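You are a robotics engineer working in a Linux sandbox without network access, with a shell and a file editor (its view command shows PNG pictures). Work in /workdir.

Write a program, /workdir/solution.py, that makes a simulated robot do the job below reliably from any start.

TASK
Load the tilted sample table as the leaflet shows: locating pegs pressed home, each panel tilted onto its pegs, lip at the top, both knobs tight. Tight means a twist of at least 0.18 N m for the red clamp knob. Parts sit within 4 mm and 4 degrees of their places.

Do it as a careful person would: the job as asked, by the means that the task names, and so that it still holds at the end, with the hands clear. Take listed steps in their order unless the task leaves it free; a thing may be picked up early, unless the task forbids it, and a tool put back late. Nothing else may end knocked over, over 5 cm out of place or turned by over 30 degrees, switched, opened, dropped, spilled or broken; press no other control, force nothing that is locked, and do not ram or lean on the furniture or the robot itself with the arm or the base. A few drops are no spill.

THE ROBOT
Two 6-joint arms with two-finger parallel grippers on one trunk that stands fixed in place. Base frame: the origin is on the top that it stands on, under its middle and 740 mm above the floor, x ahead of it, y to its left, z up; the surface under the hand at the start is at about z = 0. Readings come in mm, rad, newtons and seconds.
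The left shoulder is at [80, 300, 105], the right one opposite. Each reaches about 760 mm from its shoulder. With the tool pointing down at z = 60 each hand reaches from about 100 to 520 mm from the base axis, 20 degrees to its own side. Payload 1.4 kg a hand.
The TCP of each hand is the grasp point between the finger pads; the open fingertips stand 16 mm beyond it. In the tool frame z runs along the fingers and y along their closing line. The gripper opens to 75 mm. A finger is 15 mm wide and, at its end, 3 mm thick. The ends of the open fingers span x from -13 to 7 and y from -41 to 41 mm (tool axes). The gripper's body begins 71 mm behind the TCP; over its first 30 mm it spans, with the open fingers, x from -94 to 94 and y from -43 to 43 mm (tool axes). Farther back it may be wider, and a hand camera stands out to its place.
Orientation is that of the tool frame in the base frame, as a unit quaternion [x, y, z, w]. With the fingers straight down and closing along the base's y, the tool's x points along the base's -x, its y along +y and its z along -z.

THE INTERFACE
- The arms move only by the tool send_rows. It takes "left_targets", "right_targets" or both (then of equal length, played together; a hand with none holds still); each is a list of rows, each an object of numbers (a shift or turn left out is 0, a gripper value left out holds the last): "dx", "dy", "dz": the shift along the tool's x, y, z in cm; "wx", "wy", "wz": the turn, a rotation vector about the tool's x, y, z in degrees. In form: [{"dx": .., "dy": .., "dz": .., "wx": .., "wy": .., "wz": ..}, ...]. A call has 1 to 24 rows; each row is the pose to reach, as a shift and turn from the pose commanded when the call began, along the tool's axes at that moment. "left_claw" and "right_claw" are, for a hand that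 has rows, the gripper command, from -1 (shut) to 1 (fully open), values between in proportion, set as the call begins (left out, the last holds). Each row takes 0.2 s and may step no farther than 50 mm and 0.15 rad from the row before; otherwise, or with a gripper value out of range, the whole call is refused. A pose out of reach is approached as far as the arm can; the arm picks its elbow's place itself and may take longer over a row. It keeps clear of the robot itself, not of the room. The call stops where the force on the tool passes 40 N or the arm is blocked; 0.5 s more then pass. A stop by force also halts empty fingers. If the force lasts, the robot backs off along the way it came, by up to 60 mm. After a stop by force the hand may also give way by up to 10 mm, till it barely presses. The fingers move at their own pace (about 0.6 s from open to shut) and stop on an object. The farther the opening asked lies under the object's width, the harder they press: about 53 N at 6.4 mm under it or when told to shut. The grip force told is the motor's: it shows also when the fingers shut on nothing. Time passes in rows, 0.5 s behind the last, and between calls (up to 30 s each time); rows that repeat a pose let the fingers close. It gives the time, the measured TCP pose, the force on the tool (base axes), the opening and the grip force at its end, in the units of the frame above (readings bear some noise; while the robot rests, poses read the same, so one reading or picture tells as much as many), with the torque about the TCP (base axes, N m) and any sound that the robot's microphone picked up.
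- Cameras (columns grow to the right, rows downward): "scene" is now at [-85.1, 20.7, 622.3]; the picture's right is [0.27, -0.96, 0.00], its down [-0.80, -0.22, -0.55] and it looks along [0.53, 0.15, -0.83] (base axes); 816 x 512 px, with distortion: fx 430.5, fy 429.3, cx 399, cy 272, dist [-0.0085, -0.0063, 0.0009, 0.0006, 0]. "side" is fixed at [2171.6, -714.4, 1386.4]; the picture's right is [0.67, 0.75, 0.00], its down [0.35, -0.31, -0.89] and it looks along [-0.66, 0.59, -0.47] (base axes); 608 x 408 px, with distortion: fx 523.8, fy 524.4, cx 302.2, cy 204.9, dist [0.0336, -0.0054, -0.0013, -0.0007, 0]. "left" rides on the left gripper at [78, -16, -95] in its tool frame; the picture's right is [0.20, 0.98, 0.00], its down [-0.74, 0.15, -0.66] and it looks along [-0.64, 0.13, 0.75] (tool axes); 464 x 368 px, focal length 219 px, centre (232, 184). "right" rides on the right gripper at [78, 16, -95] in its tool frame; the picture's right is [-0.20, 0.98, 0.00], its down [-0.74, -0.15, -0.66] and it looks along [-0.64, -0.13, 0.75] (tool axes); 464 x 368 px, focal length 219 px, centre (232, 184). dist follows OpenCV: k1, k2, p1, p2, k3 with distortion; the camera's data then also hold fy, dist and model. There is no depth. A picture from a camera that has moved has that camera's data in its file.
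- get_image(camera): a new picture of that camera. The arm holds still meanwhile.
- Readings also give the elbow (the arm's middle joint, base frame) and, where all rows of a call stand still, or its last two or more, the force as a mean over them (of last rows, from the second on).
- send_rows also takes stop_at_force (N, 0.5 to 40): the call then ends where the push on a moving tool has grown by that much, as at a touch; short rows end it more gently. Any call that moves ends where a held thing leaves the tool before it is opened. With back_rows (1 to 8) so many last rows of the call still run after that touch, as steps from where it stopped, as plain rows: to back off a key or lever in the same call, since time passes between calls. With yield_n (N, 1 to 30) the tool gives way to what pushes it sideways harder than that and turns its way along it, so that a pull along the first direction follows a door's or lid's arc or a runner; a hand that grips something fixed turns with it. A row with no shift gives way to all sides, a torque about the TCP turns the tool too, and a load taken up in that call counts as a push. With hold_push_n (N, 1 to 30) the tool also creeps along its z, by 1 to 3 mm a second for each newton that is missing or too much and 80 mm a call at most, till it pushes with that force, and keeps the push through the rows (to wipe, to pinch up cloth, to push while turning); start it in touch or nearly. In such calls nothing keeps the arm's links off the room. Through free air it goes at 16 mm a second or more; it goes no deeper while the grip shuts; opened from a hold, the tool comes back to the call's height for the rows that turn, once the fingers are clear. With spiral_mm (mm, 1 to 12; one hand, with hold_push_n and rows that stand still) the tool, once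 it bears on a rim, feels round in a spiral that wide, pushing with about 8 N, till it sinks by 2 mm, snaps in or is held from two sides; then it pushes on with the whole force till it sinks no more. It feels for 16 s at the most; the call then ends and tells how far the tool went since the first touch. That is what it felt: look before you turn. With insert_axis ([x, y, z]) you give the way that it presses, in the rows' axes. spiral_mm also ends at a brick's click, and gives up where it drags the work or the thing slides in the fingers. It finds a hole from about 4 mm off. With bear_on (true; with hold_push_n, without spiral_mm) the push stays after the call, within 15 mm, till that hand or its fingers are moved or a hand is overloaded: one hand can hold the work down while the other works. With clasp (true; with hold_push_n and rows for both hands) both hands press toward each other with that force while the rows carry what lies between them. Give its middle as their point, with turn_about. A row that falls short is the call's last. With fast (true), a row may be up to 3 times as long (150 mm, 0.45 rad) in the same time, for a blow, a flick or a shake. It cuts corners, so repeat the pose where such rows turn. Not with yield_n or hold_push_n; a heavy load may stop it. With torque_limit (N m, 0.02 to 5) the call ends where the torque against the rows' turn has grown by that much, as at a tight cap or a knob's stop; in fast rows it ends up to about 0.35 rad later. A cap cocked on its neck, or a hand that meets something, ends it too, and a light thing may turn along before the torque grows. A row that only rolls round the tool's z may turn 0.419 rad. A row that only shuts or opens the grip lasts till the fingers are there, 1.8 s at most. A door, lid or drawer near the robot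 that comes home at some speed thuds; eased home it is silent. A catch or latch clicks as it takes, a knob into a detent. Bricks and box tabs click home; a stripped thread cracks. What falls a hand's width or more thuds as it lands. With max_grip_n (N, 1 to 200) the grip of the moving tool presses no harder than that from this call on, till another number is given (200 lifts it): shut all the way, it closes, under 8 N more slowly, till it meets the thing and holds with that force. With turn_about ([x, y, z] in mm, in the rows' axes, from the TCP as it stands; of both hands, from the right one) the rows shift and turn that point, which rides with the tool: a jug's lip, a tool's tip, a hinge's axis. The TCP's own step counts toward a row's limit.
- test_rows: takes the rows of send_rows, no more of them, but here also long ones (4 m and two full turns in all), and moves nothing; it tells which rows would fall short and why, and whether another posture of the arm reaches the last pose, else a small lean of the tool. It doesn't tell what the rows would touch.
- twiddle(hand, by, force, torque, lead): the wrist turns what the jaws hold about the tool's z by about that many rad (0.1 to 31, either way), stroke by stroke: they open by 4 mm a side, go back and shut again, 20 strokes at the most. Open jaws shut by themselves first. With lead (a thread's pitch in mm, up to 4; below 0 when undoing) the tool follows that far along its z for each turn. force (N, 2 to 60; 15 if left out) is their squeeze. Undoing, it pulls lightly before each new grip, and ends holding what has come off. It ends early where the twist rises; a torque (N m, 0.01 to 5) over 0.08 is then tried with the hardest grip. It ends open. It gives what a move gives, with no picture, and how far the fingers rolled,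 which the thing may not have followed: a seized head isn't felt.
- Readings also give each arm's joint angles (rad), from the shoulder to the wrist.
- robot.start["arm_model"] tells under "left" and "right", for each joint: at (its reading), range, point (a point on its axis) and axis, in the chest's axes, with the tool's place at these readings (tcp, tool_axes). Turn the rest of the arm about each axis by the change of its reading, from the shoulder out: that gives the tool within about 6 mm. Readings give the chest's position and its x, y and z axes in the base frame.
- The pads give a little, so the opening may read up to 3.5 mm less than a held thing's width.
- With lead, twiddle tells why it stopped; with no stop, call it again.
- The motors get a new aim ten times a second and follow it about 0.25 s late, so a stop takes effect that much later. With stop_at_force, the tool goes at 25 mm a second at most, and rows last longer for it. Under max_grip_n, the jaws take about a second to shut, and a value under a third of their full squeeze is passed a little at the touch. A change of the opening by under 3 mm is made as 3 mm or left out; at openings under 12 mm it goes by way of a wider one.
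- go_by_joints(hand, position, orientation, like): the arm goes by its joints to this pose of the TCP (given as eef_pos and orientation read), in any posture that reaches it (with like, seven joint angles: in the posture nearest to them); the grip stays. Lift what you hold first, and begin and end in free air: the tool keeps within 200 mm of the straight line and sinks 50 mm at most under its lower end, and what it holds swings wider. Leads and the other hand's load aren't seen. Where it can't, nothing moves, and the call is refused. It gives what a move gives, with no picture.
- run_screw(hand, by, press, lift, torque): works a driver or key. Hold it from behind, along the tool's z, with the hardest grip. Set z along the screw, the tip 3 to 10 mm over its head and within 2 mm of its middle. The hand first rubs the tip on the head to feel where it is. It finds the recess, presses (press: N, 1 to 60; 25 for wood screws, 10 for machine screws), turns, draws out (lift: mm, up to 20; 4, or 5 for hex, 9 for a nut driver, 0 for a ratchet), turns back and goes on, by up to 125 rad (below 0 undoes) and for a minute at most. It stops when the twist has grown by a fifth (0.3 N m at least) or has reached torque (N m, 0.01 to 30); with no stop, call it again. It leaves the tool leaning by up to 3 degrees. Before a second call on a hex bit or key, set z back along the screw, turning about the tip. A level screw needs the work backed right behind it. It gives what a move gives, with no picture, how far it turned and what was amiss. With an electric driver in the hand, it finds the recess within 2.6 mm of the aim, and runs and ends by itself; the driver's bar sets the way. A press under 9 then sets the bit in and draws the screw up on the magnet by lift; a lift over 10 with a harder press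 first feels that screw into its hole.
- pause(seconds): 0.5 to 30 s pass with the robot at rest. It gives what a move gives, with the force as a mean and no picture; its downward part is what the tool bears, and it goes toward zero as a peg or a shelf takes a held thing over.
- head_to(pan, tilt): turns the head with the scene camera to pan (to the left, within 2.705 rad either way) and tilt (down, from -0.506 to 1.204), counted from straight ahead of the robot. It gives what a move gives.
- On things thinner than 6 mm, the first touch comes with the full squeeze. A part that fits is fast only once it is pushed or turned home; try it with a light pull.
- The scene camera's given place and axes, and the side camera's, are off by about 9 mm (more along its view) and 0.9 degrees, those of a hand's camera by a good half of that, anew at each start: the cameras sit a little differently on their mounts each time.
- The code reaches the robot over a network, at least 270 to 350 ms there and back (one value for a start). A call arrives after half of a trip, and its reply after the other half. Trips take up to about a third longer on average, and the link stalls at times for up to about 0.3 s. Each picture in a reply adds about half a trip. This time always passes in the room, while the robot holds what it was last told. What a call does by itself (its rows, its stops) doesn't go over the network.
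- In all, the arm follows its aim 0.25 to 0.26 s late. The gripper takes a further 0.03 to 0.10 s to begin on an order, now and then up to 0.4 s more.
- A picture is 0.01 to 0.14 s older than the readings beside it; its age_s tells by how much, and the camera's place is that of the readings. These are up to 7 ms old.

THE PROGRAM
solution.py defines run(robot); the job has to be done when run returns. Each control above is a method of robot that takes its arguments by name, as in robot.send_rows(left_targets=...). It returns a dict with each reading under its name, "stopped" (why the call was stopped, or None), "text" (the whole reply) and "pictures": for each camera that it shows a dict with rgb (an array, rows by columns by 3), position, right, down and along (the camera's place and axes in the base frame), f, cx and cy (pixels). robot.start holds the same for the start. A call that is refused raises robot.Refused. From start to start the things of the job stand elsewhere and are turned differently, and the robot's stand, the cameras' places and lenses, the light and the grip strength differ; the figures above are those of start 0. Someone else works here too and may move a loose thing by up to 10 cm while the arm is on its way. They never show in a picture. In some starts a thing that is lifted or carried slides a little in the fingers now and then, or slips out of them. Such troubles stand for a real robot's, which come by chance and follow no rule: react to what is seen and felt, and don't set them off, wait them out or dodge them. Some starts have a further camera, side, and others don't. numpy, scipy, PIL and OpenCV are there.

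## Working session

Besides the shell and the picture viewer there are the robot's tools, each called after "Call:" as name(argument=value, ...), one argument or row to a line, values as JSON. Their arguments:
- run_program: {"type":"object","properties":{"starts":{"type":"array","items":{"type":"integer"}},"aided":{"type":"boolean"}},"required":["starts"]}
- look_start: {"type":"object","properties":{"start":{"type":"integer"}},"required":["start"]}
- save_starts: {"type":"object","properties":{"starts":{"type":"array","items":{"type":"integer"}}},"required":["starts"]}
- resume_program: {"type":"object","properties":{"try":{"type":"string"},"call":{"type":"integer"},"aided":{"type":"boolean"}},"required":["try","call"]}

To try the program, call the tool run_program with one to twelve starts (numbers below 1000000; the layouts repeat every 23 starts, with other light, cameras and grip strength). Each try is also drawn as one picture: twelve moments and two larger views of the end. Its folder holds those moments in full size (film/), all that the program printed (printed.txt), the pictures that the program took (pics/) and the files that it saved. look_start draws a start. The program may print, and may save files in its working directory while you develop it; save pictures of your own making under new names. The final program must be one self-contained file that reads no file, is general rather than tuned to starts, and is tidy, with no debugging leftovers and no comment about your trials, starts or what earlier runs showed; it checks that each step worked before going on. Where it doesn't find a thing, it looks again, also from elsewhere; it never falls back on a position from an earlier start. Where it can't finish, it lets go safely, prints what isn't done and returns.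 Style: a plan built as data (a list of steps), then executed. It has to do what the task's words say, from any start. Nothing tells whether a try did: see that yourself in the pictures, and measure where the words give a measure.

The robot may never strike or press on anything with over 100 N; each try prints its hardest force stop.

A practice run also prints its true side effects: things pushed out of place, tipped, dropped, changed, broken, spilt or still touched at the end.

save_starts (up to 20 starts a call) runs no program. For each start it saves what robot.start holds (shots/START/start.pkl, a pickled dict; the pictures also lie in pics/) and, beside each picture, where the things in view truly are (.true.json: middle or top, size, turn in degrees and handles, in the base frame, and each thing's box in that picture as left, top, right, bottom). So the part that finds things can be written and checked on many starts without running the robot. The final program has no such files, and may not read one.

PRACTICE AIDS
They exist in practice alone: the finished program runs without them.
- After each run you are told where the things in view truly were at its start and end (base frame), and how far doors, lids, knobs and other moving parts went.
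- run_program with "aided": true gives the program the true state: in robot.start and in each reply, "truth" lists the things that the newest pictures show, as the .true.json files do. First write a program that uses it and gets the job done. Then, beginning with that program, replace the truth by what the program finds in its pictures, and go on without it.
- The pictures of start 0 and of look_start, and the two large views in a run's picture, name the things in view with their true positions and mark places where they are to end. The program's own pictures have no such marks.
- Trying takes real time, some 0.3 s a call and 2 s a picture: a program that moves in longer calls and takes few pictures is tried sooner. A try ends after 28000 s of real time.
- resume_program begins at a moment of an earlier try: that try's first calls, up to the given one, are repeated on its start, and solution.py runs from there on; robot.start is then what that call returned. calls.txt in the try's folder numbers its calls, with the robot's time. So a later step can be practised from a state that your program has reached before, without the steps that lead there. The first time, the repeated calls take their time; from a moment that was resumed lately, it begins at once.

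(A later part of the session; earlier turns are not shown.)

```bash
cd /workdir && cat src/d_things.py src/e_cell.py
```

```text
# ---------------------------------------------------------------- the loose things
# A panel's frame lies on the middle of its sheet, with y toward the lip; the block's on the
# middle of its top. A peg's lies under its head and a knob's under its flange, with z up the axis.

PANEL = np.array([55.0, 75.0])
SHEET, LIP, REST_HEIGHT = 2.0, 20.0, 30.0
PANEL_HOLES = np.c_[tuple(grid(np.arange(-2, 3) * 16.0, np.arange(-3, 4) * 16.0, [0.0]))]
BLOCK, BLOCK_HEIGHT = np.array([78.0, 50.0]), 20.0
BLOCK_HOLES = np.c_[tuple(grid([-52.0, 0, 52], [-27.0, 27], [0.0]))]
HEAD_RADIUS, HEAD, PIN_RADIUS, PIN = 10.0, 24.0, 3.5, 14.0
CAP_RADIUS, CAP_FOOT, KNOB, FLANGE_RADIUS = 15.0, 10.0, 26.0, 20.0
LEAFLET_LEAN = 25 * DEG
PANELS = ('gold', 'black', 'silver')
HEAD_BODY = np.vstack([circle(HEAD_RADIUS), circle(HEAD_RADIUS, HEAD - 2), circle(HEAD_RADIUS - 2, HEAD)])
PIN_BODY = np.vstack([circle(PIN_RADIUS, 0, 8), circle(PIN_RADIUS, -PIN, 8)])
CAP_BODY = np.vstack([circle(CAP_RADIUS, CAP_FOOT), circle(CAP_RADIUS, KNOB - 1), circle(CAP_RADIUS - 1, KNOB)])
FLAT_DOUBT = [20, 20, 5, 0.02, 0.02, 0.2]
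BOXES = {'peg': [([-10, -10, 0], [10, 10, HEAD]), ([-4, -4, -PIN], [4, 4, 0])],
         'knob': [([-14, -14, 0], [14, 14, KNOB]), ([-19, -19, 0], [19, 19, 4])],
         'block': [([*-BLOCK, -BLOCK_HEIGHT], [*BLOCK, 0])],
         **{name: [([*-PANEL, -SHEET], [*PANEL, 0]), ([-PANEL[X], PANEL[Y] - SHEET, 0], [*PANEL, LIP])] for name in PANELS}}
BALLS = {'peg': np.vstack([balls([0, 0, 7], [0, 0, 17], 11, 2), balls([0, 0, -3], [0, 0, -11], 4, 2)]),
         'knob': np.vstack([[0, 0, 16, 16], np.c_[circle(17, 3, 10), np.full(10, 4)]]),
         'panel': np.vstack([balls([-52, y, z], [52, y, z], 3, 9)
                             for y, z in [(y, -1) for y in np.linspace(-72, 72, 11)] + [(74, 17)]])}
REST_BOX = ([-45, -55, -SHEET - REST_HEIGHT], [45, 55, -SHEET])


@dataclass(eq=False)
class Thing:
    kind: str
    pose: np.ndarray
    seen_from: float = np.inf

    def body(self):
        return carry(self.pose, np.vstack([corners(*part) for part in BOXES[self.kind]]))

    def balls(self):
        own = BALLS.get(self.kind, BALLS['panel'])
        return np.c_[carry(self.pose, own[:, :3]), own[:, 3]]

    def middle(self):
        return carry(self.pose, [0, 0, {'peg': HEAD / 2, 'knob': KNOB - 8}.get(self.kind, 0)])

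    def upright(self):
        return self.pose[Z, Z] > 0.7


def contour(body, contrast=0, count=48):
    """The edges of a convex body, as a function of the eye's place."""
    def edges(eye):
        back = unit(eye - body.mean(0))
        across = unit(np.cross(back, [0.3, 0.5, 0.8]))
        rays = body - eye
        flat = rays @ np.c_[across, np.cross(back, across)] / -(rays @ back)[:, None]
        ring = cv2.convexHull(flat.astype(np.float32), returnPoints=False).ravel()
        ring = np.r_[ring, ring[0]]
        along = np.r_[0, np.cumsum(norm(np.diff(flat[ring], axis=0), axis=-1))]
        at = (np.arange(count) + 0.5) * along[-1] / count
        points = np.c_[tuple(np.interp(at, along, column) for column in body[ring].T)]
        return Edges(points, unit(np.diff(body[ring], axis=0))[np.searchsorted(along, at) - 1], np.full(count, contrast))
    return edges


def panel_outline(eye):
    (x, y), inner = PANEL, PANEL[Y] - SHEET
    top, low = (y if eye[Z] > LIP else inner), (0 if eye[Y] > -y else -SHEET)
    parts = [Edges.line([-x, -y, low], [x, -y, low], 20)]
    for side in (-1, 1):
        z = -SHEET if side * eye[X] > x else 0
        parts += [Edges.line([side * x, -y, z], [side * x, inner, z], 24), Edges.line([side * x, y, 0], [side * x, y, LIP], 4)]
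    parts.append(Edges.line([x, top, LIP], [-x, top, LIP], 20))
    foot_y, foot_z = (inner, 0) if eye[Y] < y else (y, -SHEET)
    return Edges.join(parts + [Edges.line([x, foot_y, foot_z], [-x, foot_y, foot_z], 14)])


def panel_edges(eye):
    return Edges.join([panel_outline(eye), Edges.rings(PANEL_HOLES, 4.0, 8)])


block_outline = contour(corners(*BOXES['block'][0]), 0, 100)


def block_edges(eye):
    return Edges.join([block_outline(eye), Edges.rings(BLOCK_HOLES, 4.0, 8, 1)])


def colours(view):
    """Masks of the bench and of what is dark, pale, gold or red against it."""
    bench = is_bench(view.rgb)
    sample = view.rgb[bench & (view.free > 0)]
    shade = np.median(sample, 0) if len(sample) > 500 else np.array([80.0, 125, 95])
    red, green, blue = np.moveaxis(view.rgb + 3, -1, 0)
    is_red = (red > 1.6 * green) & (red > 1.35 * blue) & (blue > 0.62 * green) & (red > 0.7 * shade[0])
    gold = (green > 1.45 * blue) & (red > 1.05 * green) & ~is_red
    plain = ~(bench | gold | is_red)
    return {'bench': bench, 'gold': gold, 'knob': is_red,
            'black': ~bench & (green < 0.75 * shade[1]) & ~is_red, 'silver': plain & (red > 1.35 * shade[0])}


def spot_slab(view, mask, free, height, half):
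    """Level poses at which a rectangle fills the mask, the best first."""
    cell, eye = 3.0, place(view.camera())
    xs, ys = (eye[axis] + np.arange(-420, 420, cell) for axis in (X, Y))
    pixels = view.project(np.dstack([*np.meshgrid(xs, ys), np.full((len(ys), len(xs)), height)]))
    shown = view.shows(pixels, free) & (view.rays(pixels)[..., Z] < 0)
    votes = (2 * view.sample(mask.astype(np.float32), pixels) - 1) * shown
    offsets = np.dstack(np.meshgrid(*[np.arange(-37, 38) * cell] * 2))
    scores, yaws = [], np.arange(0, np.pi, 5 * DEG)
    for yaw in yaws:
        beyond = (np.abs(offsets @ turn(Z, yaw)[:2, :2]) - half).max(-1)
        inside, around = beyond < -1, (beyond > 3) & (beyond < 16)
        scores.append(cv2.filter2D(votes.astype(np.float32), -1, 0.65 * inside / inside.sum() - 0.35 * around / around.sum(),
                                   borderType=cv2.BORDER_CONSTANT))
    best, which = np.max(scores, 0), np.argmax(scores, 0)
    for _ in range(3):
        row, column = np.unravel_index(best.argmax(), best.shape)
        if best[row, column] < 0.4:
            return
        yield shift(xs[column], ys[row], height) @ turn(Z, yaws[which[row, column]])
        cv2.circle(best, (int(column), int(row)), 25, -1, -1)


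def fit_panel(view, pose, free, doubt=FLAT_DOUBT):
    """Fit a panel, minding that its holes also match when taken a row off."""
    best = view.fit(panel_edges, pose, doubt, (7, 5, 3, 2), free=free)
    for _ in range(3):
        steps = circle(16, count=4) if best.share > 0.6 else circle(8, count=6)
        rivals = [view.fit(panel_edges, best.pose @ shift(*step), doubt, (5, 3, 2), free=free) for step in steps]
        rival = max(rivals, key=lambda fit: fit.support)
        if rival.support <= best.support + 2:
            break
        best = rival
    return view.fit(panel_edges, best.pose, doubt, (2, 2), free=free)


def panel_guesses(view, kind, masks, free):
    """Where a panel was last seen, then where its colour shows, on a rest or on the bench."""
    yield from (panel.pose for panel in view.arm.cell.loose(kind))
    for height in (REST_HEIGHT + SHEET, SHEET):
        for pose in spot_slab(view, masks[kind], free, height, PANEL):
            yield view.fit(panel_outline, pose @ turn(Z, np.pi * (pose[X, Y] < 0)), [20, 20, 1, 0.005, 0.005, 0.1],
                           (8, 5), free=free).pose


def find_panel(view, kind, masks, free):
    for guess in panel_guesses(view, kind, masks, free):
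        fit = fit_panel(view, guess, free)
        turned = view.fit(panel_edges, fit.pose @ turn(Z, np.pi), FLAT_DOUBT, (2, 2), free=free)
        fit = turned if turned.support > fit.support + 8 else fit
        if fit.agreeing > 140 and fit.share > 0.65 and abs(fit.pose[Z, 3] - guess[Z, 3]) < 14:
            return [Thing(kind, fit.pose)]
    return []


def find_block(view, masks, free):
    for pose in spot_slab(view, masks['black'], free, BLOCK_HEIGHT, BLOCK):
        rough = view.fit(block_outline, pose, [20, 20, 2, 0.01, 0.01, 0.2], (8, 5, 3), free=free)
        fit = view.fit(block_edges, rough.pose, FLAT_DOUBT, (4, 3, 2, 2), free=free)
        top = view.silhouette(carry(fit.pose, corners([-60, -40, 0], [60, 40, 0]))) & free
        if fit.agreeing > 50 and fit.share > 0.55 and masks['gold'][top > 0].sum() < 0.01 * top.sum():
            return [Thing('block', fit.pose)]
    return []


def round_blobs(view, mask, free, height, radius):
    """The middles of the patches of a mask that are as thick as a round thing on the bench would be."""
    mask = cv2.morphologyEx(mask.astype(np.uint8), cv2.MORPH_CLOSE, np.ones((3, 3))) & free
    depth = cv2.GaussianBlur(cv2.distanceTransform(mask, cv2.DIST_L2, 5), (0, 0), 1.5)
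    rows, columns = np.nonzero((depth > 2.5) & (depth == cv2.dilate(depth, np.ones((7, 7)))))
    found = []
    for pixel in sorted(zip(columns, rows), key=lambda pixel: -depth[pixel[::-1]]):
        point = view.on_level(pixel, height)
        distance = carry(inv(view.camera()), point)[Z]
        size = (depth[pixel[::-1]] + 1) * distance / view.focal / radius
        if distance < 480 and 0.6 < size < 1.6 and all(norm(point - other) > 1.7 * radius for _, other in found):
            found.append((np.array(pixel, float), point))
    return found


def overlap(view, body, mask, free):
    """How well a body's silhouette fits a mask: 1 where it is filled and nothing lies around it."""
    inside, around = view.silhouette(body), view.silhouette(body, 4)
    around = (around - inside) & free
    return (mask[(inside & free) > 0].sum() / max(inside.sum(), 1)
            - mask[around > 0].sum() / max(around.sum(), 1))


def stands_out(view, body, ground, free):
    """Whether most of what lies around a body is ground."""
    around = (view.silhouette(body, 12) - view.silhouette(body, 4)) & free
    return ground[around > 0].sum() > 0.5 * around.sum()


def find_knobs(view, masks, free):
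    redness = view.rgb[..., 0] - view.rgb[..., 1]
    knobs = []
    for _, point in round_blobs(view, masks['knob'], free, KNOB - 8, CAP_RADIUS):
        fit = view.fit(contour(CAP_BODY, -1), shift(*point[:2]), [20, 20, 2, 1e-3, 1e-3, 1e-3], image=redness, free=free)
        cap = carry(fit.pose, np.vstack([CAP_BODY, circle(FLANGE_RADIUS)]))
        if (fit.agreeing > 26 and overlap(view, carry(fit.pose, CAP_BODY), masks['knob'], free) > 0.55
                and stands_out(view, cap, masks['bench'] | masks['black'], free)):
            knobs.append(Thing('knob', fit.pose))
    return knobs


def lying(point, heading):
    """A peg on its side, with the middle of its head at a point and the head toward a heading."""
    return shift(*point) @ turn(Z, heading) @ turn(Y, np.pi / 2) @ shift(z=-HEAD / 2)


def find_pegs(view, masks, free, block):
    pale, redness, pegs = masks['silver'], view.rgb[..., 0], []
    holes = [] if block is None else carry(block.pose, BLOCK_HOLES)
    for pixel, point in round_blobs(view, pale, free, HEAD_RADIUS, HEAD_RADIUS):
        raised = view.on_level(pixel, BLOCK_HEIGHT + HEAD / 2)
        if any(norm((raised - hole)[:2]) < 14 for hole in holes):
            fit = view.fit(contour(HEAD_BODY, -1), shift(*raised[:2], BLOCK_HEIGHT), [20, 20, 2, 1e-3, 1e-3, 1e-3],
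                           image=redness, free=free)
        else:
            poses = [lying(point, heading) for heading in np.arange(0, np.pi, 12 * DEG)]
            pose = max(poses, key=lambda each: overlap(view, carry(each, HEAD_BODY), pale, free))
            fits = [view.fit(contour(HEAD_BODY, -1), lying(point, np.arctan2(*pose[1::-1, Z]) + angle),
                             [2, 20, 20, 0.3, 1e-3, 1e-3], image=redness, free=free) for angle in (0, np.pi)]
            fit = max(fits, key=lambda each: pin_evidence(view, each.pose, masks) + 0.5 * each.share)
        peg = Thing('peg', fit.pose)
        head = carry(fit.pose, HEAD_BODY)
        if (fit.agreeing > 26 and overlap(view, head, pale, free) > 0.45
                and stands_out(view, head, masks['black' if peg.upright() else 'bench'] | masks['bench'], free)
                and all(norm(peg.middle() - other.middle()) > 15 for other in pegs)):
            pegs.append(peg)
    return pegs


def pin_evidence(view, pose, masks):
    """The share of the pin's place that differs from the bench, where the head does not hide it."""
    shown = view.silhouette(carry(pose, PIN_BODY)) & (1 - view.silhouette(carry(pose, HEAD_BODY), 1))
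    around = view.silhouette(carry(pose, PIN_BODY), 5) & (1 - view.silhouette(carry(pose, HEAD_BODY), 2)) & (1 - shown)
    if not shown.any() or not around.any():
        return 0.3
    difference = norm(view.rgb[shown > 0] - np.median(view.rgb[around > 0], 0), axis=-1)
    return (np.clip(difference / 50, 0, 1).sum() + 0.3 * 6) / (shown.sum() + 6)


def find_leaflet(view, free):
    """How far ahead the foot of the leaflet's board lies, where the view shows it."""
    xs, ys = np.arange(480, 760, 4.0), np.arange(240, 600, 6.0)
    pixels = view.project(np.dstack([*np.meshgrid(xs, ys), np.zeros((len(ys), len(xs)))]))
    masks, shown = colours(view), view.shows(pixels, free)
    pale, bench = (((view.sample(masks[name].astype(np.float32), pixels) > 0.5) & shown) for name in ('silver', 'bench'))
    edge = pale[:, 3:-1] & pale[:, 4:] & bench[:, :-4]
    feet = xs[2 + edge.argmax(1)[edge.any(1)]]
    if len(feet) >= 8 and norm(place(view.camera())[:2] - [np.median(feet), 420]) < 350:
        return float(np.percentile(feet, 10))


def uncovered(view, but=None):
    """The part of a view that the fixtures do not fill."""
    free = view.free.copy()
    for name, (inward, half) in view.arm.cell.fixtures():
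        if name != but:
            free &= 1 - view.silhouette(carry(inv(inward), corners(-half, half)), 3)
    return free


def find_things(view, free):
    """All that lies on the bench in the free part of a view."""
    cell, masks = view.arm.cell, colours(view)
    found = [thing for kind in PANELS if kind not in cell.loaded for thing in find_panel(view, kind, masks, free)]
    rest = free.copy()
    for thing in found:
        rest &= 1 - view.silhouette(thing.body(), 2)
    found += find_block(view, masks, rest & (1 - cv2.dilate(masks['silver'].astype(np.uint8), np.ones((3, 3)))))
    knobs = find_knobs(view, masks, rest)
    for knob in knobs:
        rest &= 1 - view.silhouette(carry(knob.pose, np.vstack([CAP_BODY, circle(FLANGE_RADIUS, 2)])), 1)
    block = next((thing for thing in found + cell.things if thing.kind == 'block'), None)
    return found + knobs + find_pegs(view, masks, rest, block)


# ---------------------------------------------------------------- the work cell

class Cell:
    """The robot and all that it knows of its bench."""

    def __init__(self, robot):
        self.robot, self.reading = robot, robot.start
        self.chance = np.random.default_rng(0)
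        self.left, self.right = self.arms = [Arm(self, hand) for hand in ('left', 'right')]
        self.table_place = None    # x, y and yaw
        self.leaflet_front = None
        self.things = []           # what lies loose on the bench
        self.rests = {}            # the pose of each panel where it lay on its rest
        self.loaded = {}           # what is on the table, with its pose there

    def call(self, control, **arguments):
        self.reading = getattr(self.robot, control)(**arguments)
        return self.reading

    def other(self, arm):
        return self.right if arm is self.left else self.left

    def table(self):
        return table_pose(*self.table_place)

    def fixtures(self):
        yield 'mast', box(np.eye(4), [-170, -75, 0], [10, 75, 800])
        for arm in self.arms:
            yield arm.hand, box(shift(*foot(arm.hand)), [-50, -50, 0], [50, 50, 110])
        if self.table_place is not None:
            yield 'table', box(self.table(), [*PLATE[0], -12], [*PLATE[1], 6])
            level = self.table() @ turn(X, -TILT)
            for side in (-1, 1):
                yield 'table', box(level, [side * 169 - 26, -12, -ROW_HEIGHT], [side * 169 + 26, 150, 8 - ROW_HEIGHT])
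                yield 'table', box(self.table(), [side * 169 - 10, 0, -60], [side * 169 + 10, 150, 0])
        if self.leaflet_front is not None:
            yield 'leaflet', box(shift(self.leaflet_front) @ turn(Y, LEAFLET_LEAN), [0, 190, 0], [100, 820, 300])
        for name, thing in self.loaded.items():
            for part in BOXES[thing.kind]:
                yield name, box(self.table() @ thing.pose, *part)

    def obstacles(self):
        yield from self.fixtures()
        for pose in self.rests.values():
            yield 'rest', box(pose, *REST_BOX)
        for thing in self.things:
            for part in BOXES[thing.kind]:
                yield thing, box(thing.pose, *part)

    def loose(self, kind):
        return [thing for thing in self.things if thing.kind == kind]


def park(arm):
    """Bring an arm up and aside, out of the other's way."""
    posture = np.array([-0.7, -0.55, 1.75, 1.15, np.pi / 2, 0])
    if np.abs(arm.joints() - posture).max() > 0.1:
        arm.go(posture)


def sight_table(cell, view, reach=None):
    """Find the table in a view and, where it shows well, learn from it."""
    guess = cell.table() if reach is None else spot_table(view, cell.table(), np.array(reach))
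    fit = view.fit(table_edges, guess, [30] * 3 + [0.1] * 3, (8, 6, 4, 3, 2, 2))
    if fit.agreeing < 70 or fit.share < 0.7:
        return False
    view.arm.sightings.append(Sighting.of(view, fit))
    cell.misfits = calibrate(cell)
    return True


TABLE_VIEWS = [  # distance, bearing and dip of the line of sight, roll of the wrist, place in the picture
    (330, 0, 50, None, (0, 0)), (240, -25, 55, -80, (0.1, 0)), (200, 10, 35, -30, (-0.2, 0)),
    (270, -35, 30, 0, (0.3, -0.1)), (210, 0, 65, 30, (0, 0)), (250, 10, 45, 85, (0, -0.1)),
    (190, -30, 40, 60, (0, 0.1)), (300, -10, 55, 10, (-0.2, 0))]


def line_of_sight(bearing, dip):
    return np.array([np.cos(bearing) * np.cos(dip), np.sin(bearing) * np.cos(dip), -np.sin(dip)])


def study_table(cell, hand):
    """Look at the table from many sides, to learn its place and the arm's errors."""
    arm = getattr(cell, hand)
    park(cell.other(arm))
    if cell.table_place is None:
        cell.table_place = np.array([350.0, 100, 0])
        arm.go(viewpoint(arm, carry(cell.table(), table_marks() * [1.5, 1, 1]), 420, line_of_sight(0, 50 * DEG)))
        sight_table(cell, View(arm), (170, 70))
    for k, (distance, bearing, dip, roll, aside) in enumerate(TABLE_VIEWS):
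        marks = table_marks()
        marks = marks[SIDE[hand] * marks[:, X] > 130 - 1.1 * distance]
        toward = line_of_sight(-SIDE[hand] * bearing * DEG, dip * DEG)
        arm.go(viewpoint(arm, carry(cell.table(), marks), distance, toward, roll and roll * DEG, aside))
        sight_table(cell, View(arm), [(50, 50), (40, 40), (20, 20), None][min(len(arm.sightings), 3)])


def look(arm):
    """Take a picture, bring what is known of the loose things up to date and give those seen."""
    cell, view = arm.cell, View(arm)
    cell.leaflet_front = find_leaflet(view, uncovered(view, 'leaflet')) or cell.leaflet_front
    free = uncovered(view)
    found = find_things(view, free)
    eye, seen = place(view.camera()), []
    for new in found:
        new.seen_from = norm(new.middle() - eye)
        same = [old for old in cell.loose(new.kind) if old not in seen and
                (new.kind not in ('peg', 'knob') or norm(old.middle() - new.middle()) < 18)]
        old = min(same, key=lambda old: norm(old.middle() - new.middle()), default=None)
        if old is None:
            cell.things.append(new)
        elif new.seen_from < max(old.seen_from, 260) or norm(old.middle() - new.middle()) > 12:
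            old.pose, old.seen_from = new.pose, new.seen_from
        seen.append(old or new)
        if new.kind in PANELS and new.pose[Z, 3] > REST_HEIGHT / 2:
            cell.rests[new.kind] = seen[-1].pose
    pale, bench = colours(view)['silver'], is_bench(view.rgb)
    for old in cell.things[:]:
        pixel = view.project(old.middle())
        if old not in seen and norm(old.middle() - eye) < 400 and view.shows(pixel, free):
            column, row = pixel.astype(int)
            patch = (~pale if old.kind == 'peg' else bench)[row - 3:row + 4, column - 3:column + 4]
            if patch.mean() > 0.7:
                cell.things.remove(old)
    return seen


def look_at(arm, point, distance=290, swing=0.0):
    """Look down at a point on the bench."""
    park(arm.cell.other(arm))
    bearing = np.arctan2(*(point - foot(arm.hand))[1::-1]) + swing
    arm.go(viewpoint(arm, point, distance, line_of_sight(bearing, 66 * DEG)), FULL_OPENING)
    return look(arm)


SURVEY = {'left': [(200, 200), (220, 380), (140, 470), (430, 450), (520, 400)],
          'right': [(130, -90), (280, -20), (280, -220), (230, -400), (430, -400), (450, -190), (580, -150), (600, -370)]}


def survey(cell, hand):
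    """Look over an arm's side of the bench."""
    for x, y in SURVEY[hand]:
        look_at(getattr(cell, hand), np.array([x, y, 15.0]))


STOCK = {'block': 1, 'peg': 6, 'knob': 2, **dict.fromkeys(PANELS, 1)}


def search(cell, found, near=(300, 0)):
    """Look over the bench, outward from a spot and from two sides, till found() holds."""
    spots = np.c_[tuple(grid(np.arange(130, 700, 130.0), np.arange(-520, 600, 130.0)))]
    spots = np.vstack([near, spots[np.argsort(norm(spots - near, axis=-1))]])
    for (swing, distance), (x, y) in itertools.product(((0.5, 290), (-0.8, 240)), spots):
        if found():
            return True
        try:
            look_at(cell.left if y > 60 else cell.right, np.array([x, y, 15.0]), distance, swing)
        except Setback:
            continue
    return bool(found())


def take_stock(cell):
    """Search on for whatever the survey has not shown."""
    search(cell, lambda: all(len(cell.loose(kind)) >= count for kind, count in STOCK.items()))
```

```bash
cd /workdir && cat src/f_hands.py src/g_jobs.py
```

```text
# ---------------------------------------------------------------- taking and holding

SNUG = 8.0    # how much nearer than the rest of the arm the fingers may come to a thing
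AROUND = np.arange(0, 360, 10) * DEG


def rate(arm, ways, cost=0.0, ignore=(), gap=7.0, thorough=False, **outfit):
    """The cost of each way, a row of tool poses: infinite where it is out of reach or not free."""
    joints = arm.solve(ways)
    room = leeway(joints).min(-1)
    cost = np.where(room > 0.035, cost + 0.08 / np.maximum(room, 0.035), np.inf)
    cost = cost + 0.1 * np.nan_to_num(norm((joints[:, 0] - arm.joints()) * JOINT_COST, axis=-1))
    order, rated = np.argsort(cost)[:min(np.isfinite(cost).sum(), 900)], np.full(len(cost), np.inf)
    for start in range(0, len(order), 30):
        batch = order[start:start + 30]
        if cost[batch[0]] > rated.min() and not thorough:
            break
        gaps = arm.clearance(joints[batch].reshape(-1, 6), ignore, snug=SNUG, **outfit).reshape(len(batch), -1).min(-1)
        rated[batch] = np.where(gaps >= gap, cost[batch] + 0.015 * np.maximum(18 - gaps, 0) ** 2, np.inf)
    return rated


def cheapest(costs, trouble):
    if not len(costs) or np.isinf(np.min(costs)):
        raise Setback(trouble)
    return int(np.argmin(costs))


def through(tools, *exits):
    """The ways that lead along the fingers into the tool poses, and out by the exits."""
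    return np.stack([tools @ shift(z=-55), tools @ shift(z=-20), tools, *exits], 1)


@dataclass
class Grasp:
    """Ways to take a thing, as tool poses in the thing's frame, and what each costs."""
    ways: np.ndarray
    cost: np.ndarray
    opening: float
    width: float
    square: np.ndarray = None    # the tool poses once the thing hangs in the fingers

    def rate(self, arm, thing, *ignore):
        return rate(arm, thing.pose @ self.ways, self.cost, [thing, *ignore], opening=self.opening)

    def best(self, arm, thing):
        return cheapest(self.rate(arm, thing), f'the {arm.hand} hand cannot get at the {thing.kind}')

    def way(self, arm, thing):
        return thing.pose @ self.ways[self.best(arm, thing)]


def from_above(height, depth, leans, opening, width, wanted=0.0):
    """Grasps of a round thing from its top, the TCP short of a height on its axis by depth."""
    yaw, lean = grid(AROUND, np.array(leans) * DEG)
    tools = shift(z=height) @ pointing(yaw, lean) @ shift(z=-depth)
    return Grasp(through(tools, shift(z=35) @ tools), 3 * np.abs(lean - wanted * DEG), opening, width)


def from_the_side(height, yaws, leans, slants, opening, width):
    """Grasps of a lying peg across its axis, at a height along that."""
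    yaw, lean, slant = grid(*(np.array(angles) * DEG for angles in (yaws, leans, slants)))
    tools = turn(X, slant) @ pointing(yaw, lean) @ shift(z=-9)
    ways = shift(z=height) @ turn(Y, -np.pi / 2) @ through(tools, shift(z=35) @ tools)
    return Grasp(ways, 2 * np.abs(lean) + 3 * np.abs(slant), opening, width)


PEG_BY_HEAD = from_above(16, 9, [0], 40, 2 * HEAD_RADIUS)
PEG_TO_LAY = from_above(14, 8, range(-35, 36, 5), 40, 2 * HEAD_RADIUS, wanted=-35)
PEG_BY_SIDE = from_the_side(HEAD / 2, [0, 180], range(-30, 46, 15), range(-24, 25, 8), 32, 2 * HEAD_RADIUS)
PEG_BY_PIN = from_the_side(-9.5, [180], [0], [0], 26, 2 * PIN_RADIUS)
KNOB_BY_CAP = from_above(KNOB - 9, 8, [0], 52, 2 * CAP_RADIUS)


def by_the_lip():
    """Grasps of a panel's lip. Where the fingers come askew, the panel swings square as it is lifted."""
    along, lean, flip, skew = grid([-32, -16, 0, 16, 32], np.arange(-30, 46, 15) * DEG, [0, np.pi], np.arange(0, 46, 5) * DEG)
    low = 4.5 + 6 * np.abs(np.sin(lean)) + 7 * np.sin(skew)
    tips = shift(along, PANEL[Y] - SHEET / 2, low)
    back = pointing(flip, lean) @ shift(z=-FINGERTIP)
    askew = shift(0, (LIP - low) / 2 * np.sin(skew) * np.cos(skew), (LIP - low) / 2 * np.sin(skew) ** 2) @ turn(X, skew)
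    tools, square, pivot = tips @ askew @ back, tips @ back, shift(0, REST_BOX[0][Y], -SHEET)
    swung = [shift(*(place(pivot @ turn(X, share * skew) @ inv(pivot) @ square) - place(tools)).T) @ tools for share in (0.5, 1)]
    cost = 6 * skew + 1.5 * np.abs(lean) + np.abs(along) / 40
    return Grasp(through(tools, *swung, shift(z=20) @ swung[1] @ shift(z=-25)), cost, 24, SHEET, square)


PANEL_BY_LIP = by_the_lip()


def close_in(arm, way, opening):
    """Go the last stretch of a way, which brings the open fingers around a thing."""
    arm.must(arm.line(way[1], opening))
    arm.settle(way[1], depth=0.3)
    arm.must(arm.line(way[2], pace=0.3))
    if arm.settle(way[2], depth=0.6) > 6:
        arm.line(way[0])
        raise Setback('the fingers were held up on their way in')


def seize(arm, thing, width):
    """Shut the fingers on a round thing, which they bring square and into their middle."""
    opening = arm.width()
    if abs(arm.grip(0) - width + 1.2) > 3:
        arm.grip(opening)
        arm.line(arm.pose() @ shift(z=-45))
        raise Setback(f'the fingers missed the {thing.kind}')
    arm.cell.things.remove(thing)
    pose = inv(arm.pose()) @ thing.pose
    thing.pose = shift(pose[X, 3], 0, pose[Z, 3]) @ turn(Y, np.arctan2(pose[X, Z], pose[Z, Z]))
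    arm.held, arm.held_width = thing, arm.width()


def approach(arm, thing, grasp):
    """Bring the open fingers around a loose thing, after a look from close by; gives the chosen way and its number."""
    park(arm.cell.other(arm))
    way = grasp.way(arm, thing)
    for _ in range(3):
        arm.go(way[0], FULL_OPENING)
        if thing not in look(arm):
            raise Setback(f'the {thing.kind} is not where it was seen')
        best = grasp.best(arm, thing)
        way = thing.pose @ grasp.ways[best]
        off = to_vector(inv(arm.pose()) @ way[0])
        if norm(off[:3]) < 12 and norm(off[3:]) < 0.3:
            close_in(arm, way, grasp.opening)
            return best, way
    raise Setback(f'the {thing.kind} does not keep still')


def take(arm, thing, grasp):
    _, way = approach(arm, thing, grasp)
    seize(arm, thing, grasp.width)
    arm.line(way[3])
    check_hold(arm)


def take_panel(arm, panel, grasp):
    """Pinch a panel's lip and lift that end till the panel hangs square in the fingers."""
    best, way = approach(arm, panel, grasp)
    print('lip', list(map(int, np.unravel_index(best, (5, 6, 2, 10)))), to_vector(inv(way[2]) @ arm.pose())[:3], end=' ')
    print('w', arm.grip(0, 15), end=' ')
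    arm.cell.things.remove(panel)
    for pose in way[3:5] if norm(place(way[4] - way[2])) > 1 else []:
        arm.line(pose, pace=0.3)
        print(arm.width(), end=' ')
    panel.pose = inv(grasp.square[best])
    arm.held, arm.held_width = panel, arm.grip(0)
    arm.line(way[5])
    print(arm.held_width, arm.width())
    refit_held(arm, View(arm))


def check_hold(arm):
    if arm.width() < arm.held_width - 1.5:
        kind, arm.held = arm.held.kind, None
        raise Setback(f'the {kind} slipped from the {arm.hand} hand')


def let_go(arm, opening, back=45):
    """Open the fingers and draw them back; gives the thing, with its pose in the base frame."""
    thing, arm.held = arm.held, None
    thing.pose = arm.pose() @ thing.pose
    arm.grip(opening)
    arm.line(arm.pose() @ shift(z=-back))
    return thing


def resting_poses(thing):
    """Poses in which a held round thing may be let go on the bench, those it then takes, and their cost."""
    xs, ys = np.arange(130, 400, 35.0), np.arange(-420, 430, 35.0)
    if thing.kind == 'knob':
        x, y, yaw = grid(xs, ys, AROUND[::3])
        return (shift(x, y, 0) @ turn(Z, yaw),) * 2 + (0 * x,)
    x, y, yaw, slope, spin = grid(xs, ys, AROUND[::3], np.array([0, 10, 20, 30, 43]) * DEG, [0, np.pi])
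    height = np.maximum(HEAD_RADIUS * np.cos(slope), PIN * np.sin(slope) + PIN_RADIUS * np.cos(slope))
    flat = shift(x, y, HEAD_RADIUS) @ turn(Z, yaw) @ turn(Y, np.pi / 2)
    return shift(z=height - HEAD_RADIUS) @ flat @ turn(Y, -slope) @ turn(Z, spin), flat, 5 * slope


def put_down(arm, taker=None, grasp=None):
    """Lay a held peg or knob on a free spot, one at which the taker has a grasp of it."""
    cell, thing = arm.cell, arm.held
    poses, after, cost = resting_poses(thing)
    room = np.min([box_distance(obstacle, place(after)) for _, obstacle in cell.obstacles()], 0)
    cost = np.where(room > 45, cost + 30 / np.minimum(room, 90) + norm(place(poses) - place(arm.pose()), axis=-1) / 400, np.inf)
    ways = shift(z=[45, 12, 0.5]) @ (poses @ inv(thing.pose))[:, None]
    if taker:
        ease = np.max([leeway(taker.solve(after[:, None] @ way)).min(-1) for way in grasp.ways[::3]], 0)
        cost = np.where(ease > 0.12, cost + 0.1 / np.maximum(ease, 0.12), np.inf)
    way = ways[cheapest(rate(arm, ways, cost, gap=5, opening=arm.width() + 14), f'no free spot for the {thing.kind}')]
    arm.go(way[0])
    check_hold(arm)
    arm.line(way[1])
    arm.line(way[2], pace=0.3)
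    cell.things.append(thing)
    let_go(arm, arm.width() + 16, 50)
    if thing.kind == 'peg':
        thing.pose = lying(thing.middle() * [1, 1, 0] + [0, 0, HEAD_RADIUS], np.arctan2(*thing.pose[1::-1, Z]))
    arm.grip(FULL_OPENING)
    look(arm)


SLIPS = [shift(x, 0, z) @ turn(Y, angle * DEG) for x, z, angle in itertools.product((0, -4, 4), (0, 4, 8), (0, -7, 7, -14, 14))]


def refit_held(arm, view):
    """Measure anew how a thing sits in the fingers; tells whether it shows there."""
    tool, thing = view.tool(), arm.held
    if thing.kind in PANELS:
        edges, doubt = panel_edges, [8, 4, 4, 0.04, 0.08, 0.02]
    else:
        edges, doubt = contour(HEAD_BODY if thing.kind == 'peg' else CAP_BODY), [2, 0.5, 2, 1e-3, 0.03, 1e-3]
    fit = view.fit(edges, tool @ thing.pose, doubt, (7, 5, 3, 2, 2))
    if fit.share < 0.66:
        fit = max((view.fit(edges, tool @ slip @ thing.pose, doubt, (7, 5, 3, 2, 2)) for slip in SLIPS), key=lambda fit: fit.support)
        print('SLIP?', end=' ')
    print('held', fit.agreeing, round(fit.share, 2), (to_vector(inv(tool @ thing.pose) @ fit.pose) * [1, 1, 1, 57, 57, 57]).round(1), end=' ')
    if fit.share > 0.55:
        thing.pose = inv(tool) @ fit.pose
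    view.hide(thing, tool)
    return fit.share > 0.55


def hand_over(giver):
    """Pass a peg, held by its pin, to the other hand, which takes it by the head."""
    cell, peg = giver.cell, giver.held
    taker = cell.other(giver)
    grasp = Grasp(through(shift(z=16) @ pointing(np.array([0.5, -0.5]) * np.pi, 0) @ shift(z=-9)), np.zeros(2), 44, 2 * HEAD_RADIUS)
    x, y, z, yaw, pitch, roll = grid([150, 200, 250], [-60, 0, 60], [60, 100, 140], AROUND[::2],
                                     np.arange(0, 91, 15) * DEG, AROUND[::2])
    tools = shift(x, y, z) @ pointing(yaw, pitch, roll)
    cost = np.where(leeway(giver.solve(tools)) > 0.25, z / 100, np.inf)
    tools, cost = tools[np.isfinite(cost)], cost[np.isfinite(cost)]
    cost = np.min([rate(taker, tools[:, None] @ peg.pose @ way, cost, [giver], 20, True) for way in grasp.ways], 0)
    giver.go(tools[cheapest(rate(giver, tools[:, None], cost, gap=25), 'no room to hand the peg over')])
    check_hold(giver)
    refit_held(giver, View(giver))
    in_hand, giver.held = peg.pose, None
    peg.pose = giver.pose() @ in_hand
    cell.things.append(peg)
    try:
        taker.go(grasp.way(taker, peg)[0], FULL_OPENING)
        fit = View(taker).fit(contour(HEAD_BODY), peg.pose, [3, 3, 3, 1e-3, 1e-3, 1e-3], (8, 6, 4, 3, 2))
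        print('handover', fit.agreeing, fit.share, to_vector(inv(peg.pose) @ fit.pose)[:3])
        if fit.share < 0.6:
            raise Setback('the peg does not show in the other hand')
        peg.pose = fit.pose
        close_in(taker, grasp.way(taker, peg), grasp.opening)
        seize(taker, peg, grasp.width)
    except Setback:
        cell.things.remove(peg)
        peg.pose, giver.held = in_hand, peg
        raise
    giver.grip(40)
    taker.line(taker.pose() @ shift(z=-45))
    check_hold(taker)


# ---------------------------------------------------------------- the steps of the job

def table_from(view):
    """The table's pose as a close view shows it, with the pegs that are in it as further marks."""
    cell = view.arm.cell
    pegs = [thing for thing in cell.loaded.values() if thing.kind == 'peg']
    for thing in cell.loaded.values():
        if thing not in pegs:
            view.hide(thing, cell.table())

    def edges(eye):
        bare = table_edges(eye)
        for peg in pegs:
            bare = bare.only(norm(bare.points - place(peg.pose), axis=-1) > HEAD_RADIUS)
        return Edges.join([bare] + [contour(carry(peg.pose, HEAD_BODY), 0, 16)(eye) for peg in pegs])

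    fits = [view.fit(edges, cell.table(), [3, 3, 3, 0.01, 0.01, 0.01], reaches) for reaches in ((5, 3, 2, 2), (12, 9, 6, 4, 3, 2, 2))]
    fit = max(fits, key=lambda fit: fit.support)
    print('table', fit.agreeing, round(fit.share, 2), to_vector(inv(cell.table()) @ fit.pose)[:3].round(1), end=' ')
    return fit.pose if fit.agreeing >= 12 and fit.share > 0.6 else cell.table()


def seatings(table, seat, in_hand):
    """The ways that bring a held round thing down the table's normal to its seat."""
    return (table @ seat @ turn(Z, AROUND))[:, None] @ shift(z=[50, 18, 0]) @ inv(in_hand)


def aim_at(arm, seat):
    """Bring a held round thing before its seat and look at both; gives the pose that it is to have."""
    cell, thing = arm.cell, arm.held
    park(cell.other(arm))
    ways = seatings(cell.table(), seat, thing.pose)
    best = cheapest(rate(arm, ways, 0, ['table'], opening=arm.width() + 24), f'no way to the seat of the {thing.kind}')
    arm.go(ways[best, 0])
    check_hold(arm)
    view = View(arm)
    refit_held(arm, view)
    return table_from(view) @ seat @ turn(Z, AROUND[best])


def over_home(arm, home):
    """Where a held thing is, seen from its home."""
    return carry(inv(home), place(arm.pose() @ arm.held.pose))


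def bear_down(arm, home, forces):
    """Push a held thing toward its home with one force after the other, keeping it square."""
    in_hand, (x, y, z) = arm.held.pose, over_home(arm, home)
    square = arm.solve(home @ shift(x, y, z) @ inv(in_hand))
    square -= arm.misreading(square, arm.heading)
    return arm.send(square + arm.strain(np.outer(forces, -home[:3, Z]), place(in_hand)), learn=0)


TAPS = np.vstack([np.zeros((6, 3)), circle(1.5, count=6), circle(2.5, count=8), np.zeros((2, 3))])[:, :2]


def tap_in(arm, home, entry):
    """Tap a held thing around its seat till it passes the height at which it would bear on the rim."""
    drift = np.zeros(2)
    for k, offset in enumerate(TAPS):
        over, under = (home @ shift(*offset - drift, entry + z) @ inv(arm.held.pose) for z in (10, -8))
        arm.line(over, learn=0)
        arm.line(under, pace=0.13, learn=0)
        drift += 0.3 * (over_home(arm, home)[:2] - offset)
        print(f'tap{k}', over_home(arm, home).round(1), end=' ')
        bear_down(arm, home, [6, 9, 9])
        check_hold(arm)
        print(over_home(arm, home)[Z].round(1), end=' ')
        if over_home(arm, home)[Z] < entry - 5.5:
            return True
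    return False


def press_home(arm, home):
    """Push ever harder on a peg in its hole; tells whether it went home."""
    for force in (18, 25, 32):
        heard = bear_down(arm, home, [force - 6, force, force, force]).get('heard', '')
        print(force, over_home(arm, home).round(1), heard, end=' ')
        if 'snap' in heard:
            break
    bear_down(arm, home, [force / 2, 0, 0])
    print(arm.hand, over_home(arm, home).round(1))
    return 'snap' in heard or over_home(arm, home)[Z] < -2


def press_peg(arm, name, seat):
    for _ in range(3):
        home = aim_at(arm, seat)
        if tap_in(arm, home, PIN) and press_home(arm, home):
            let_go(arm, 44)
            arm.cell.loaded[name] = Thing('peg', seat)
            return
        arm.line(home @ shift(z=45) @ inv(arm.held.pose), learn=0)
    raise Setback(f'{name} did not go home')


def easiest(options):
    """Of several (arm, thing, grasp), the one that is simplest to carry out, or None."""
    costs = [grasp.rate(arm, thing, arm.cell.other(arm)).min() for arm, thing, grasp in options]
    return options[int(np.argmin(costs))] if np.isfinite(costs).any() else None


def set_peg(cell, hole):
    """Fetch a locating peg and press it home in a hole, counted from the left."""
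    name, seat = f'peg {hole}', shift(HOLES[hole - 1])
    in_hand = inv(PEG_BY_HEAD.ways[0, 2])
    able = [arm for arm in cell.arms
            if np.isfinite(rate(arm, seatings(cell.table(), seat, in_hand), 0, ['table', cell.other(arm)]).min())]
    for _ in range(3):
        standing = [peg for peg in cell.loose('peg') if peg.upright()]
        flat = [peg for peg in cell.loose('peg') if not peg.upright()]
        if option := easiest([(arm, peg, PEG_BY_HEAD) for arm in able for peg in standing]):
            take(*option)
            return press_peg(option[0], name, seat)
        if option := easiest([(cell.other(arm), peg, PEG_BY_PIN) for arm in able for peg in flat]):
            take(*option)
            hand_over(option[0])
            return press_peg(cell.other(option[0]), name, seat)
        option = (easiest([(arm, peg, PEG_BY_SIDE) for arm in cell.arms for peg in flat])
                  or easiest([(arm, peg, PEG_TO_LAY) for arm in cell.arms for peg in standing]))
        if not option:
            break
        take(*option)
        put_down(option[0], option[0] if cell.other(option[0]) in able else cell.other(option[0]), PEG_BY_PIN)
    raise Setback('no peg can be taken')



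LOWER_EDGE = shift(0, -PANEL[Y], -SHEET)


def raised(up, out, tilt):
    """A panel's pose, seen from its home, with the lower edge up the slope and out from the plate."""
    return LOWER_EDGE @ shift(0, up, out) @ turn(X, np.asarray(tilt) * DEG) @ inv(LOWER_EDGE)


LAYING = raised([26, 16, 14, -7, -6], [42, 12, -3, -3, -2], [12, 12, 12, 12, -1.5])


def panel_seat(kind):
    return shift(SLOT_PITCH * (PANELS.index(kind) - 1), HEAD_RADIUS + PANEL[Y], SHEET)


def off_home(home, pose):
    """How a panel's lower edge lies off its home: a shift in mm and a turn in degrees."""
    return to_vector(inv(home @ LOWER_EDGE) @ pose @ LOWER_EDGE) / [1, 1, 1, DEG, DEG, DEG]


def tilt_in(arm, seat):
    """Stand a held panel on its pegs and tilt it onto the plate; tells whether it lies in its slot."""
    panel, view = arm.held, View(arm)
    refit_held(arm, view)
    way = table_from(view) @ seat @ LAYING @ inv(panel.pose)
    for goal, within in zip(way, (3, 1.5)):
        arm.line(goal, pace=0.3)
        arm.settle(goal, within, depth=0.3, about=panel.pose @ LOWER_EDGE, lever=60)
        print(off_home(arm.cell.table() @ seat, arm.pose() @ panel.pose).round(1), end=' ')
    for goal in way[2:]:
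        arm.line(goal, pace=0.2, learn=0)
    view = View(arm)
    shows = refit_held(arm, view)
    off = off_home(table_from(view) @ seat, view.tool() @ panel.pose)
    print('flat', off.round(1))
    if shows and np.all(np.abs(off) < [4.5, 4, 4, 3, 3, 3]):
        return True
    for goal in way[1::-1]:
        arm.line(goal, pace=0.3, learn=0)
    return False


def lay_panel(arm):
    cell, panel = arm.cell, arm.held
    seat = panel_seat(panel.kind)
    park(cell.other(arm))
    arm.go(cell.table() @ seat @ LAYING[0] @ inv(panel.pose))
    for _ in range(4):
        if tilt_in(arm, seat):
            let_go(arm, 32, 50)
            arm.grip(FULL_OPENING)
            view = View(arm)
            fit = fit_panel(view, panel.pose, view.free, [4, 4, 4, 0.04, 0.04, 0.04])
            view.hide(Thing(panel.kind, fit.pose), np.eye(4))
            print('final', fit.agreeing, round(fit.share, 2), off_home(table_from(view) @ seat, fit.pose).round(1))
            cell.loaded[panel.kind] = Thing(panel.kind, seat)
            return
    raise Setback(f'the {panel.kind} panel does not go into its slot')


def load_panel(cell, kind):
    panel, = cell.loose(kind)
    ways = (cell.table() @ panel_seat(kind) @ np.array([*LAYING[:2], np.eye(4)]))[None] @ PANEL_BY_LIP.square[:, None]
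    options = [(arm, panel, replace(PANEL_BY_LIP, cost=rate(arm, ways, PANEL_BY_LIP.cost, [cell.other(arm)], 5, True, opening=24)))
               for arm in cell.arms]
    option = easiest(options)
    take_panel(*option)
    lay_panel(option[0])
```

```bash
cd /workdir && cat exp/e2.py; echo ------; cat exp/e7.py; echo -----; cat dev.py show.py calls.py tools.py; cat runs/031*/out.txt; ls runs/031*
```

```text
def experiment(cell):
    if not _RESUME:
        for hand in ('left', 'right'):
            study_table(cell, hand); survey(cell, hand)
        mark(cell, 'stock'); take_stock(cell)
        print(cell.table_place, cell.leaflet_front, [(t.kind[:3], t.middle().round().tolist()) for t in cell.things])
    for hole in range(6, 0, -1):
        if f'peg {hole}' not in cell.loaded:
            mark(cell, f'peg {hole}')
            set_peg(cell, hole)
    for kind in PANELS:
        if kind not in cell.loaded:
            mark(cell, kind)
            load_panel(cell, kind)
    mark(cell, 'knobs')
    arm = cell.right
    take(*easiest([(arm, k, KNOB_BY_CAP) for k in cell.loose('knob')]))
    print(arm.held_width)
    home = aim_at(arm, shift(*STUDS[1], SHEET))
    cell.home = home
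    mark(cell, 'held')
------
def experiment(cell):
    arm = cell.right; home = cell.home
    at = lambda x, y, z: home @ shift(x, y, 8 + z) @ inv(arm.held.pose)
    for x, y in [(0,0)]*5 + [(2,0),(-2,0),(0,2),(0,-2),(4,0),(-4,0),(0,4),(0,-4),(7,0),(0,-7),(0,7),(0,0),(0,0)]:
        arm.line(at(x, y, 10), learn=0)
        arm.line(at(x, y, -8), pace=0.13, learn=0); a = over_home(arm, home)
        r = bear_down(arm, home, [6, 9, 9])
        print((x, y), a.round(1), over_home(arm, home).round(1), r.get('heard'), arm.width())
    View(arm)
-----
"""offline access to the program's names and to logged runs"""
import glob,pickle,sys,os
from tools import *
exec(compile(''.join(open(f).read() for f in sorted(glob.glob('/workdir/src/*.py')))+open('/workdir/devtail.py').read(),'prog','exec'))
class Fake:
    Refused=RuntimeError
    def __init__(s,start): s.start=start;s.n=0;s.next=None
    def get_image(s,camera): return s.next
def load(run): return pickle.load(open(glob.glob(f'/workdir/runs/{int(run):03d}*/log.pkl')[0],'rb'))
def cell_of(d,call=None):
    c=_loads(d['end'] if call is None else d['ck'][call][1]);c.robot=Fake(None)
    for a in c.arms:
        if not hasattr(a,'stand'): a.stand=np.zeros(6)
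    return c
def entry(d,call): return d['log'][call-d['first']]
def reading_at(d,call):
    while 'time' not in entry(d,call)[2]: call-=1
    return entry(d,call)[2]
def view_of(d,cell,v):
    if isinstance(v,int): v=[w for w in d['views'] if w['call']==v][0]
    arm=getattr(cell,v['hand']);arm.heading=v['heading'];cell.reading=reading_at(d,v['call'])
    cell.robot.next=entry(d,v['call'])[2];cell.robot.n=v['call'];w=View(arm);_VIEWS.clear();w.raw=cell.robot.next['pictures'][v['hand']]['rgb'];w.truth=cell.robot.next.get('truth');return w
def dots(view,pts,s=2,col=(255,0,0),im=None,mask=False):
    if im is None:
        im=view.raw.copy()
        if mask: im[view.free==0]//=2
        im=up(im,s)
    pts=np.asarray(pts,float).reshape(-1,3);seen=carry(inv(view.camera()),pts)
    for p in (view.flatten(seen[seen[:,2]>10])+.5)*s-.5:
        if abs(p).max()<5000: cv2.circle(im,(int(round(p[0])),int(round(p[1]))),0 if s<2 else 1,col,-1)
    return im
def recal(d,n=17):
    """the logged study of the table, done again with the present code"""
    c=cell_of(d)
    vs=[view_of(d,c,v) for v in d['views'][:n]]
    fits=[v.fit(table_edges,c.table(),[30]*3+[.1]*3,(5,3,2,2)) for v in vs]
    S_=[(v.arm,Sighting.of(v,f)) for v,f in zip(vs,fits) if f.share>.7 and f.agreeing>=70]
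    for a in c.arms: a.sightings=[s for b,s in S_ if b is a]
    c.misfits=calibrate(c);return c
def truth_pose(t):
    M=shift(*t['centre'])@turn(2,t['yaw']*DEG)
    return M
def true_table(c): return shift(332+50*round((c.table_place[0]-332)/50),50*round(c.table_place[1]/50),63.5)@turn(Z,-np.pi/2)@turn(X,47*DEG)
"""show.py RUN first last [scale]: the pictures of a run"""
from dev import *
d=load(sys.argv[1]);vs=d['views'][int(sys.argv[2]):(int(sys.argv[3]) or None)];s=float(sys.argv[4]) if len(sys.argv)>4 else 1
ims=[up(entry(d,v['call'])[2]['pictures'][v['hand']]['rgb'],s) for v in vs]
save('a',montage(ims,min(len(ims),int(1900/464/s)),[f"{v['call']}{v['hand'][0]}" for v in vs]))
"""calls.py RUN a b"""
from dev import *
d=load(sys.argv[1])
for c in range(int(sys.argv[2]),int(sys.argv[3])+1):
    n,kw,r=entry(d,c)
    if 'time' not in r: print(c,n,kw);continue
    h='left' if 'left_targets' in kw or kw.get('hand')=='left' else 'right'
    extra=[l for l in r['text'].split('\n') if not l.startswith(('left','right','chest','head pan','time'))]
    print(c,n,h[0],r['time'],len(kw.get(h+'_targets',[])),{k:(np.round(v,2).tolist() if not isinstance(v,str) else v) for k,v in kw.items() if 'targets' not in k},r[h+'_eef_pos'],'F',r[h+'_ft_force'],r.get(h+'_mean force',''),'w',r[h+'_gripper_width'],extra)
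import pickle,numpy as np,cv2,json
np.set_printoptions(suppress=True,precision=3,linewidth=200)
def S(i): return pickle.load(open(f'/workdir/shots/{i}/start.pkl','rb'))
def save(name,rgb): cv2.imwrite(f'/workdir/v/{name}.png',rgb[...,::-1])
def montage(ims,cols,labels=None):
    h=max(i.shape[0] for i in ims);w=max(i.shape[1] for i in ims)
    rows=(len(ims)+cols-1)//cols
    M=np.zeros((rows*h,cols*w,3),np.uint8)
    for k,im in enumerate(ims):
        im=np.ascontiguousarray(im).copy()
        if im.ndim==2: im=np.dstack([im]*3)
        if labels is not None: cv2.putText(im,str(labels[k]),(4,16),0,0.5,(255,255,0),1)
        M[k//cols*h:k//cols*h+im.shape[0],k%cols*w:k%cols*w+im.shape[1]]=im
    return M
def up(im,s): return cv2.resize(im,None,fx=s,fy=s,interpolation=cv2.INTER_CUBIC)
def scatter(x,y,xr,yr,col=None,size=(460,330),title=''):
    im=np.full((size[1],size[0],3),255,np.uint8)
    fx=lambda v:int((v-xr[0])/(xr[1]-xr[0])*size[0]);fy=lambda v:int((yr[1]-v)/(yr[1]-yr[0])*size[1])
    def ticks(r):
        st=10**np.floor(np.log10((r[1]-r[0])/3));st*=[1,2,5][int(np.searchsorted([9,18],(r[1]-r[0])/st))];return np.arange(np.ceil(r[0]/st)*st,r[1],st)
    for t in ticks(xr): cv2.line(im,(fx(t),0),(fx(t),size[1]),(215,)*3 if abs(t)>1e-9 else (120,)*3);cv2.putText(im,f'{t:g}',(fx(t),size[1]-3),0,.35,(0,0,0))
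    for t in ticks(yr): cv2.line(im,(0,fy(t)),(size[0],fy(t)),(215,)*3 if abs(t)>1e-9 else (120,)*3);cv2.putText(im,f'{t:g}',(2,fy(t)),0,.35,(0,0,0))
    C=[(220,0,0),(0,150,0),(0,0,255),(200,120,0),(150,0,150),(0,0,0)]
    for i in range(len(x)): cv2.circle(im,(fx(x[i]),fy(y[i])),2,C[int(col[i])%6 if col is not None else 0],-1)
    cv2.putText(im,title,(40,14),0,.5,(0,0,0));cv2.rectangle(im,(0,0),(size[0]-1,size[1]-1),(0,0,0));return im
(0, 0) [ 0.2 -0.6  6.7] [ 1.  -1.3  5.2] None 30.2
(0, 0) [-4. -2.  8.] [-4.4 -2.8  7. ] None 30.2
(0, 0) [0.7 1.4 8.1] [1.3 0.6 6.6] None 30.2
(0, 0) [ 0.3 -1.   6.6] [ 0.1 -1.5  5.6] None 30.2
(0, 0) [-3.3  0.9  8.5] [-2.7 -0.4  6.7] None 30.2
(2, 0) [1.  2.  8.9] [0.9 0.7 7. ] None 30.2
(-2, 0) [ 0.2 -0.7  6.7] [ 1.3 -1.5  5.5] None 30.2
(0, 2) [-0.3 -1.3  6.6] [ 0.6 -1.9  5.6] None 30.2
(0, -2) [ 0.3 -0.6  7.1] [ 0.3 -1.8  5.2] None 30.2
(4, 0) [ 0.4 -0.9  6.6] [ 0.6 -1.3  5.5] None 30.2
(-4, 0) [ 0.1 -0.6  7.4] [ 0.7 -1.5  5.5] None 30.2
(0, 4) [ 0.6 -1.   6.7] [ 0.9 -1.4  5.9] None 30.2
(0, -4) [ 0.3 -0.5  7.2] [ 0.4 -1.5  5.3] None 30.2
(7, 0) [ 1.7 -0.3  7.2] [ 0.8 -1.1  5.9] None 30.2
(0, -7) [ 0.2 -0.6  7.3] [ 0.7 -1.3  5.7] None 30.2
(0, 7) [ 0.7 -0.7  7.4] [ 0.6 -1.8  5.3] None 30.2
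(0, 0) [-0.  -0.8  7.2] [ 0.1 -1.4  5.4] None 30.2
(0, 0) [ 0.6 -0.5  6.4] [ 0.6 -1.   6. ] None 30.2
calls.txt
film
film.png
log.pkl
out.txt
pics
printed.txt
solution.py
```

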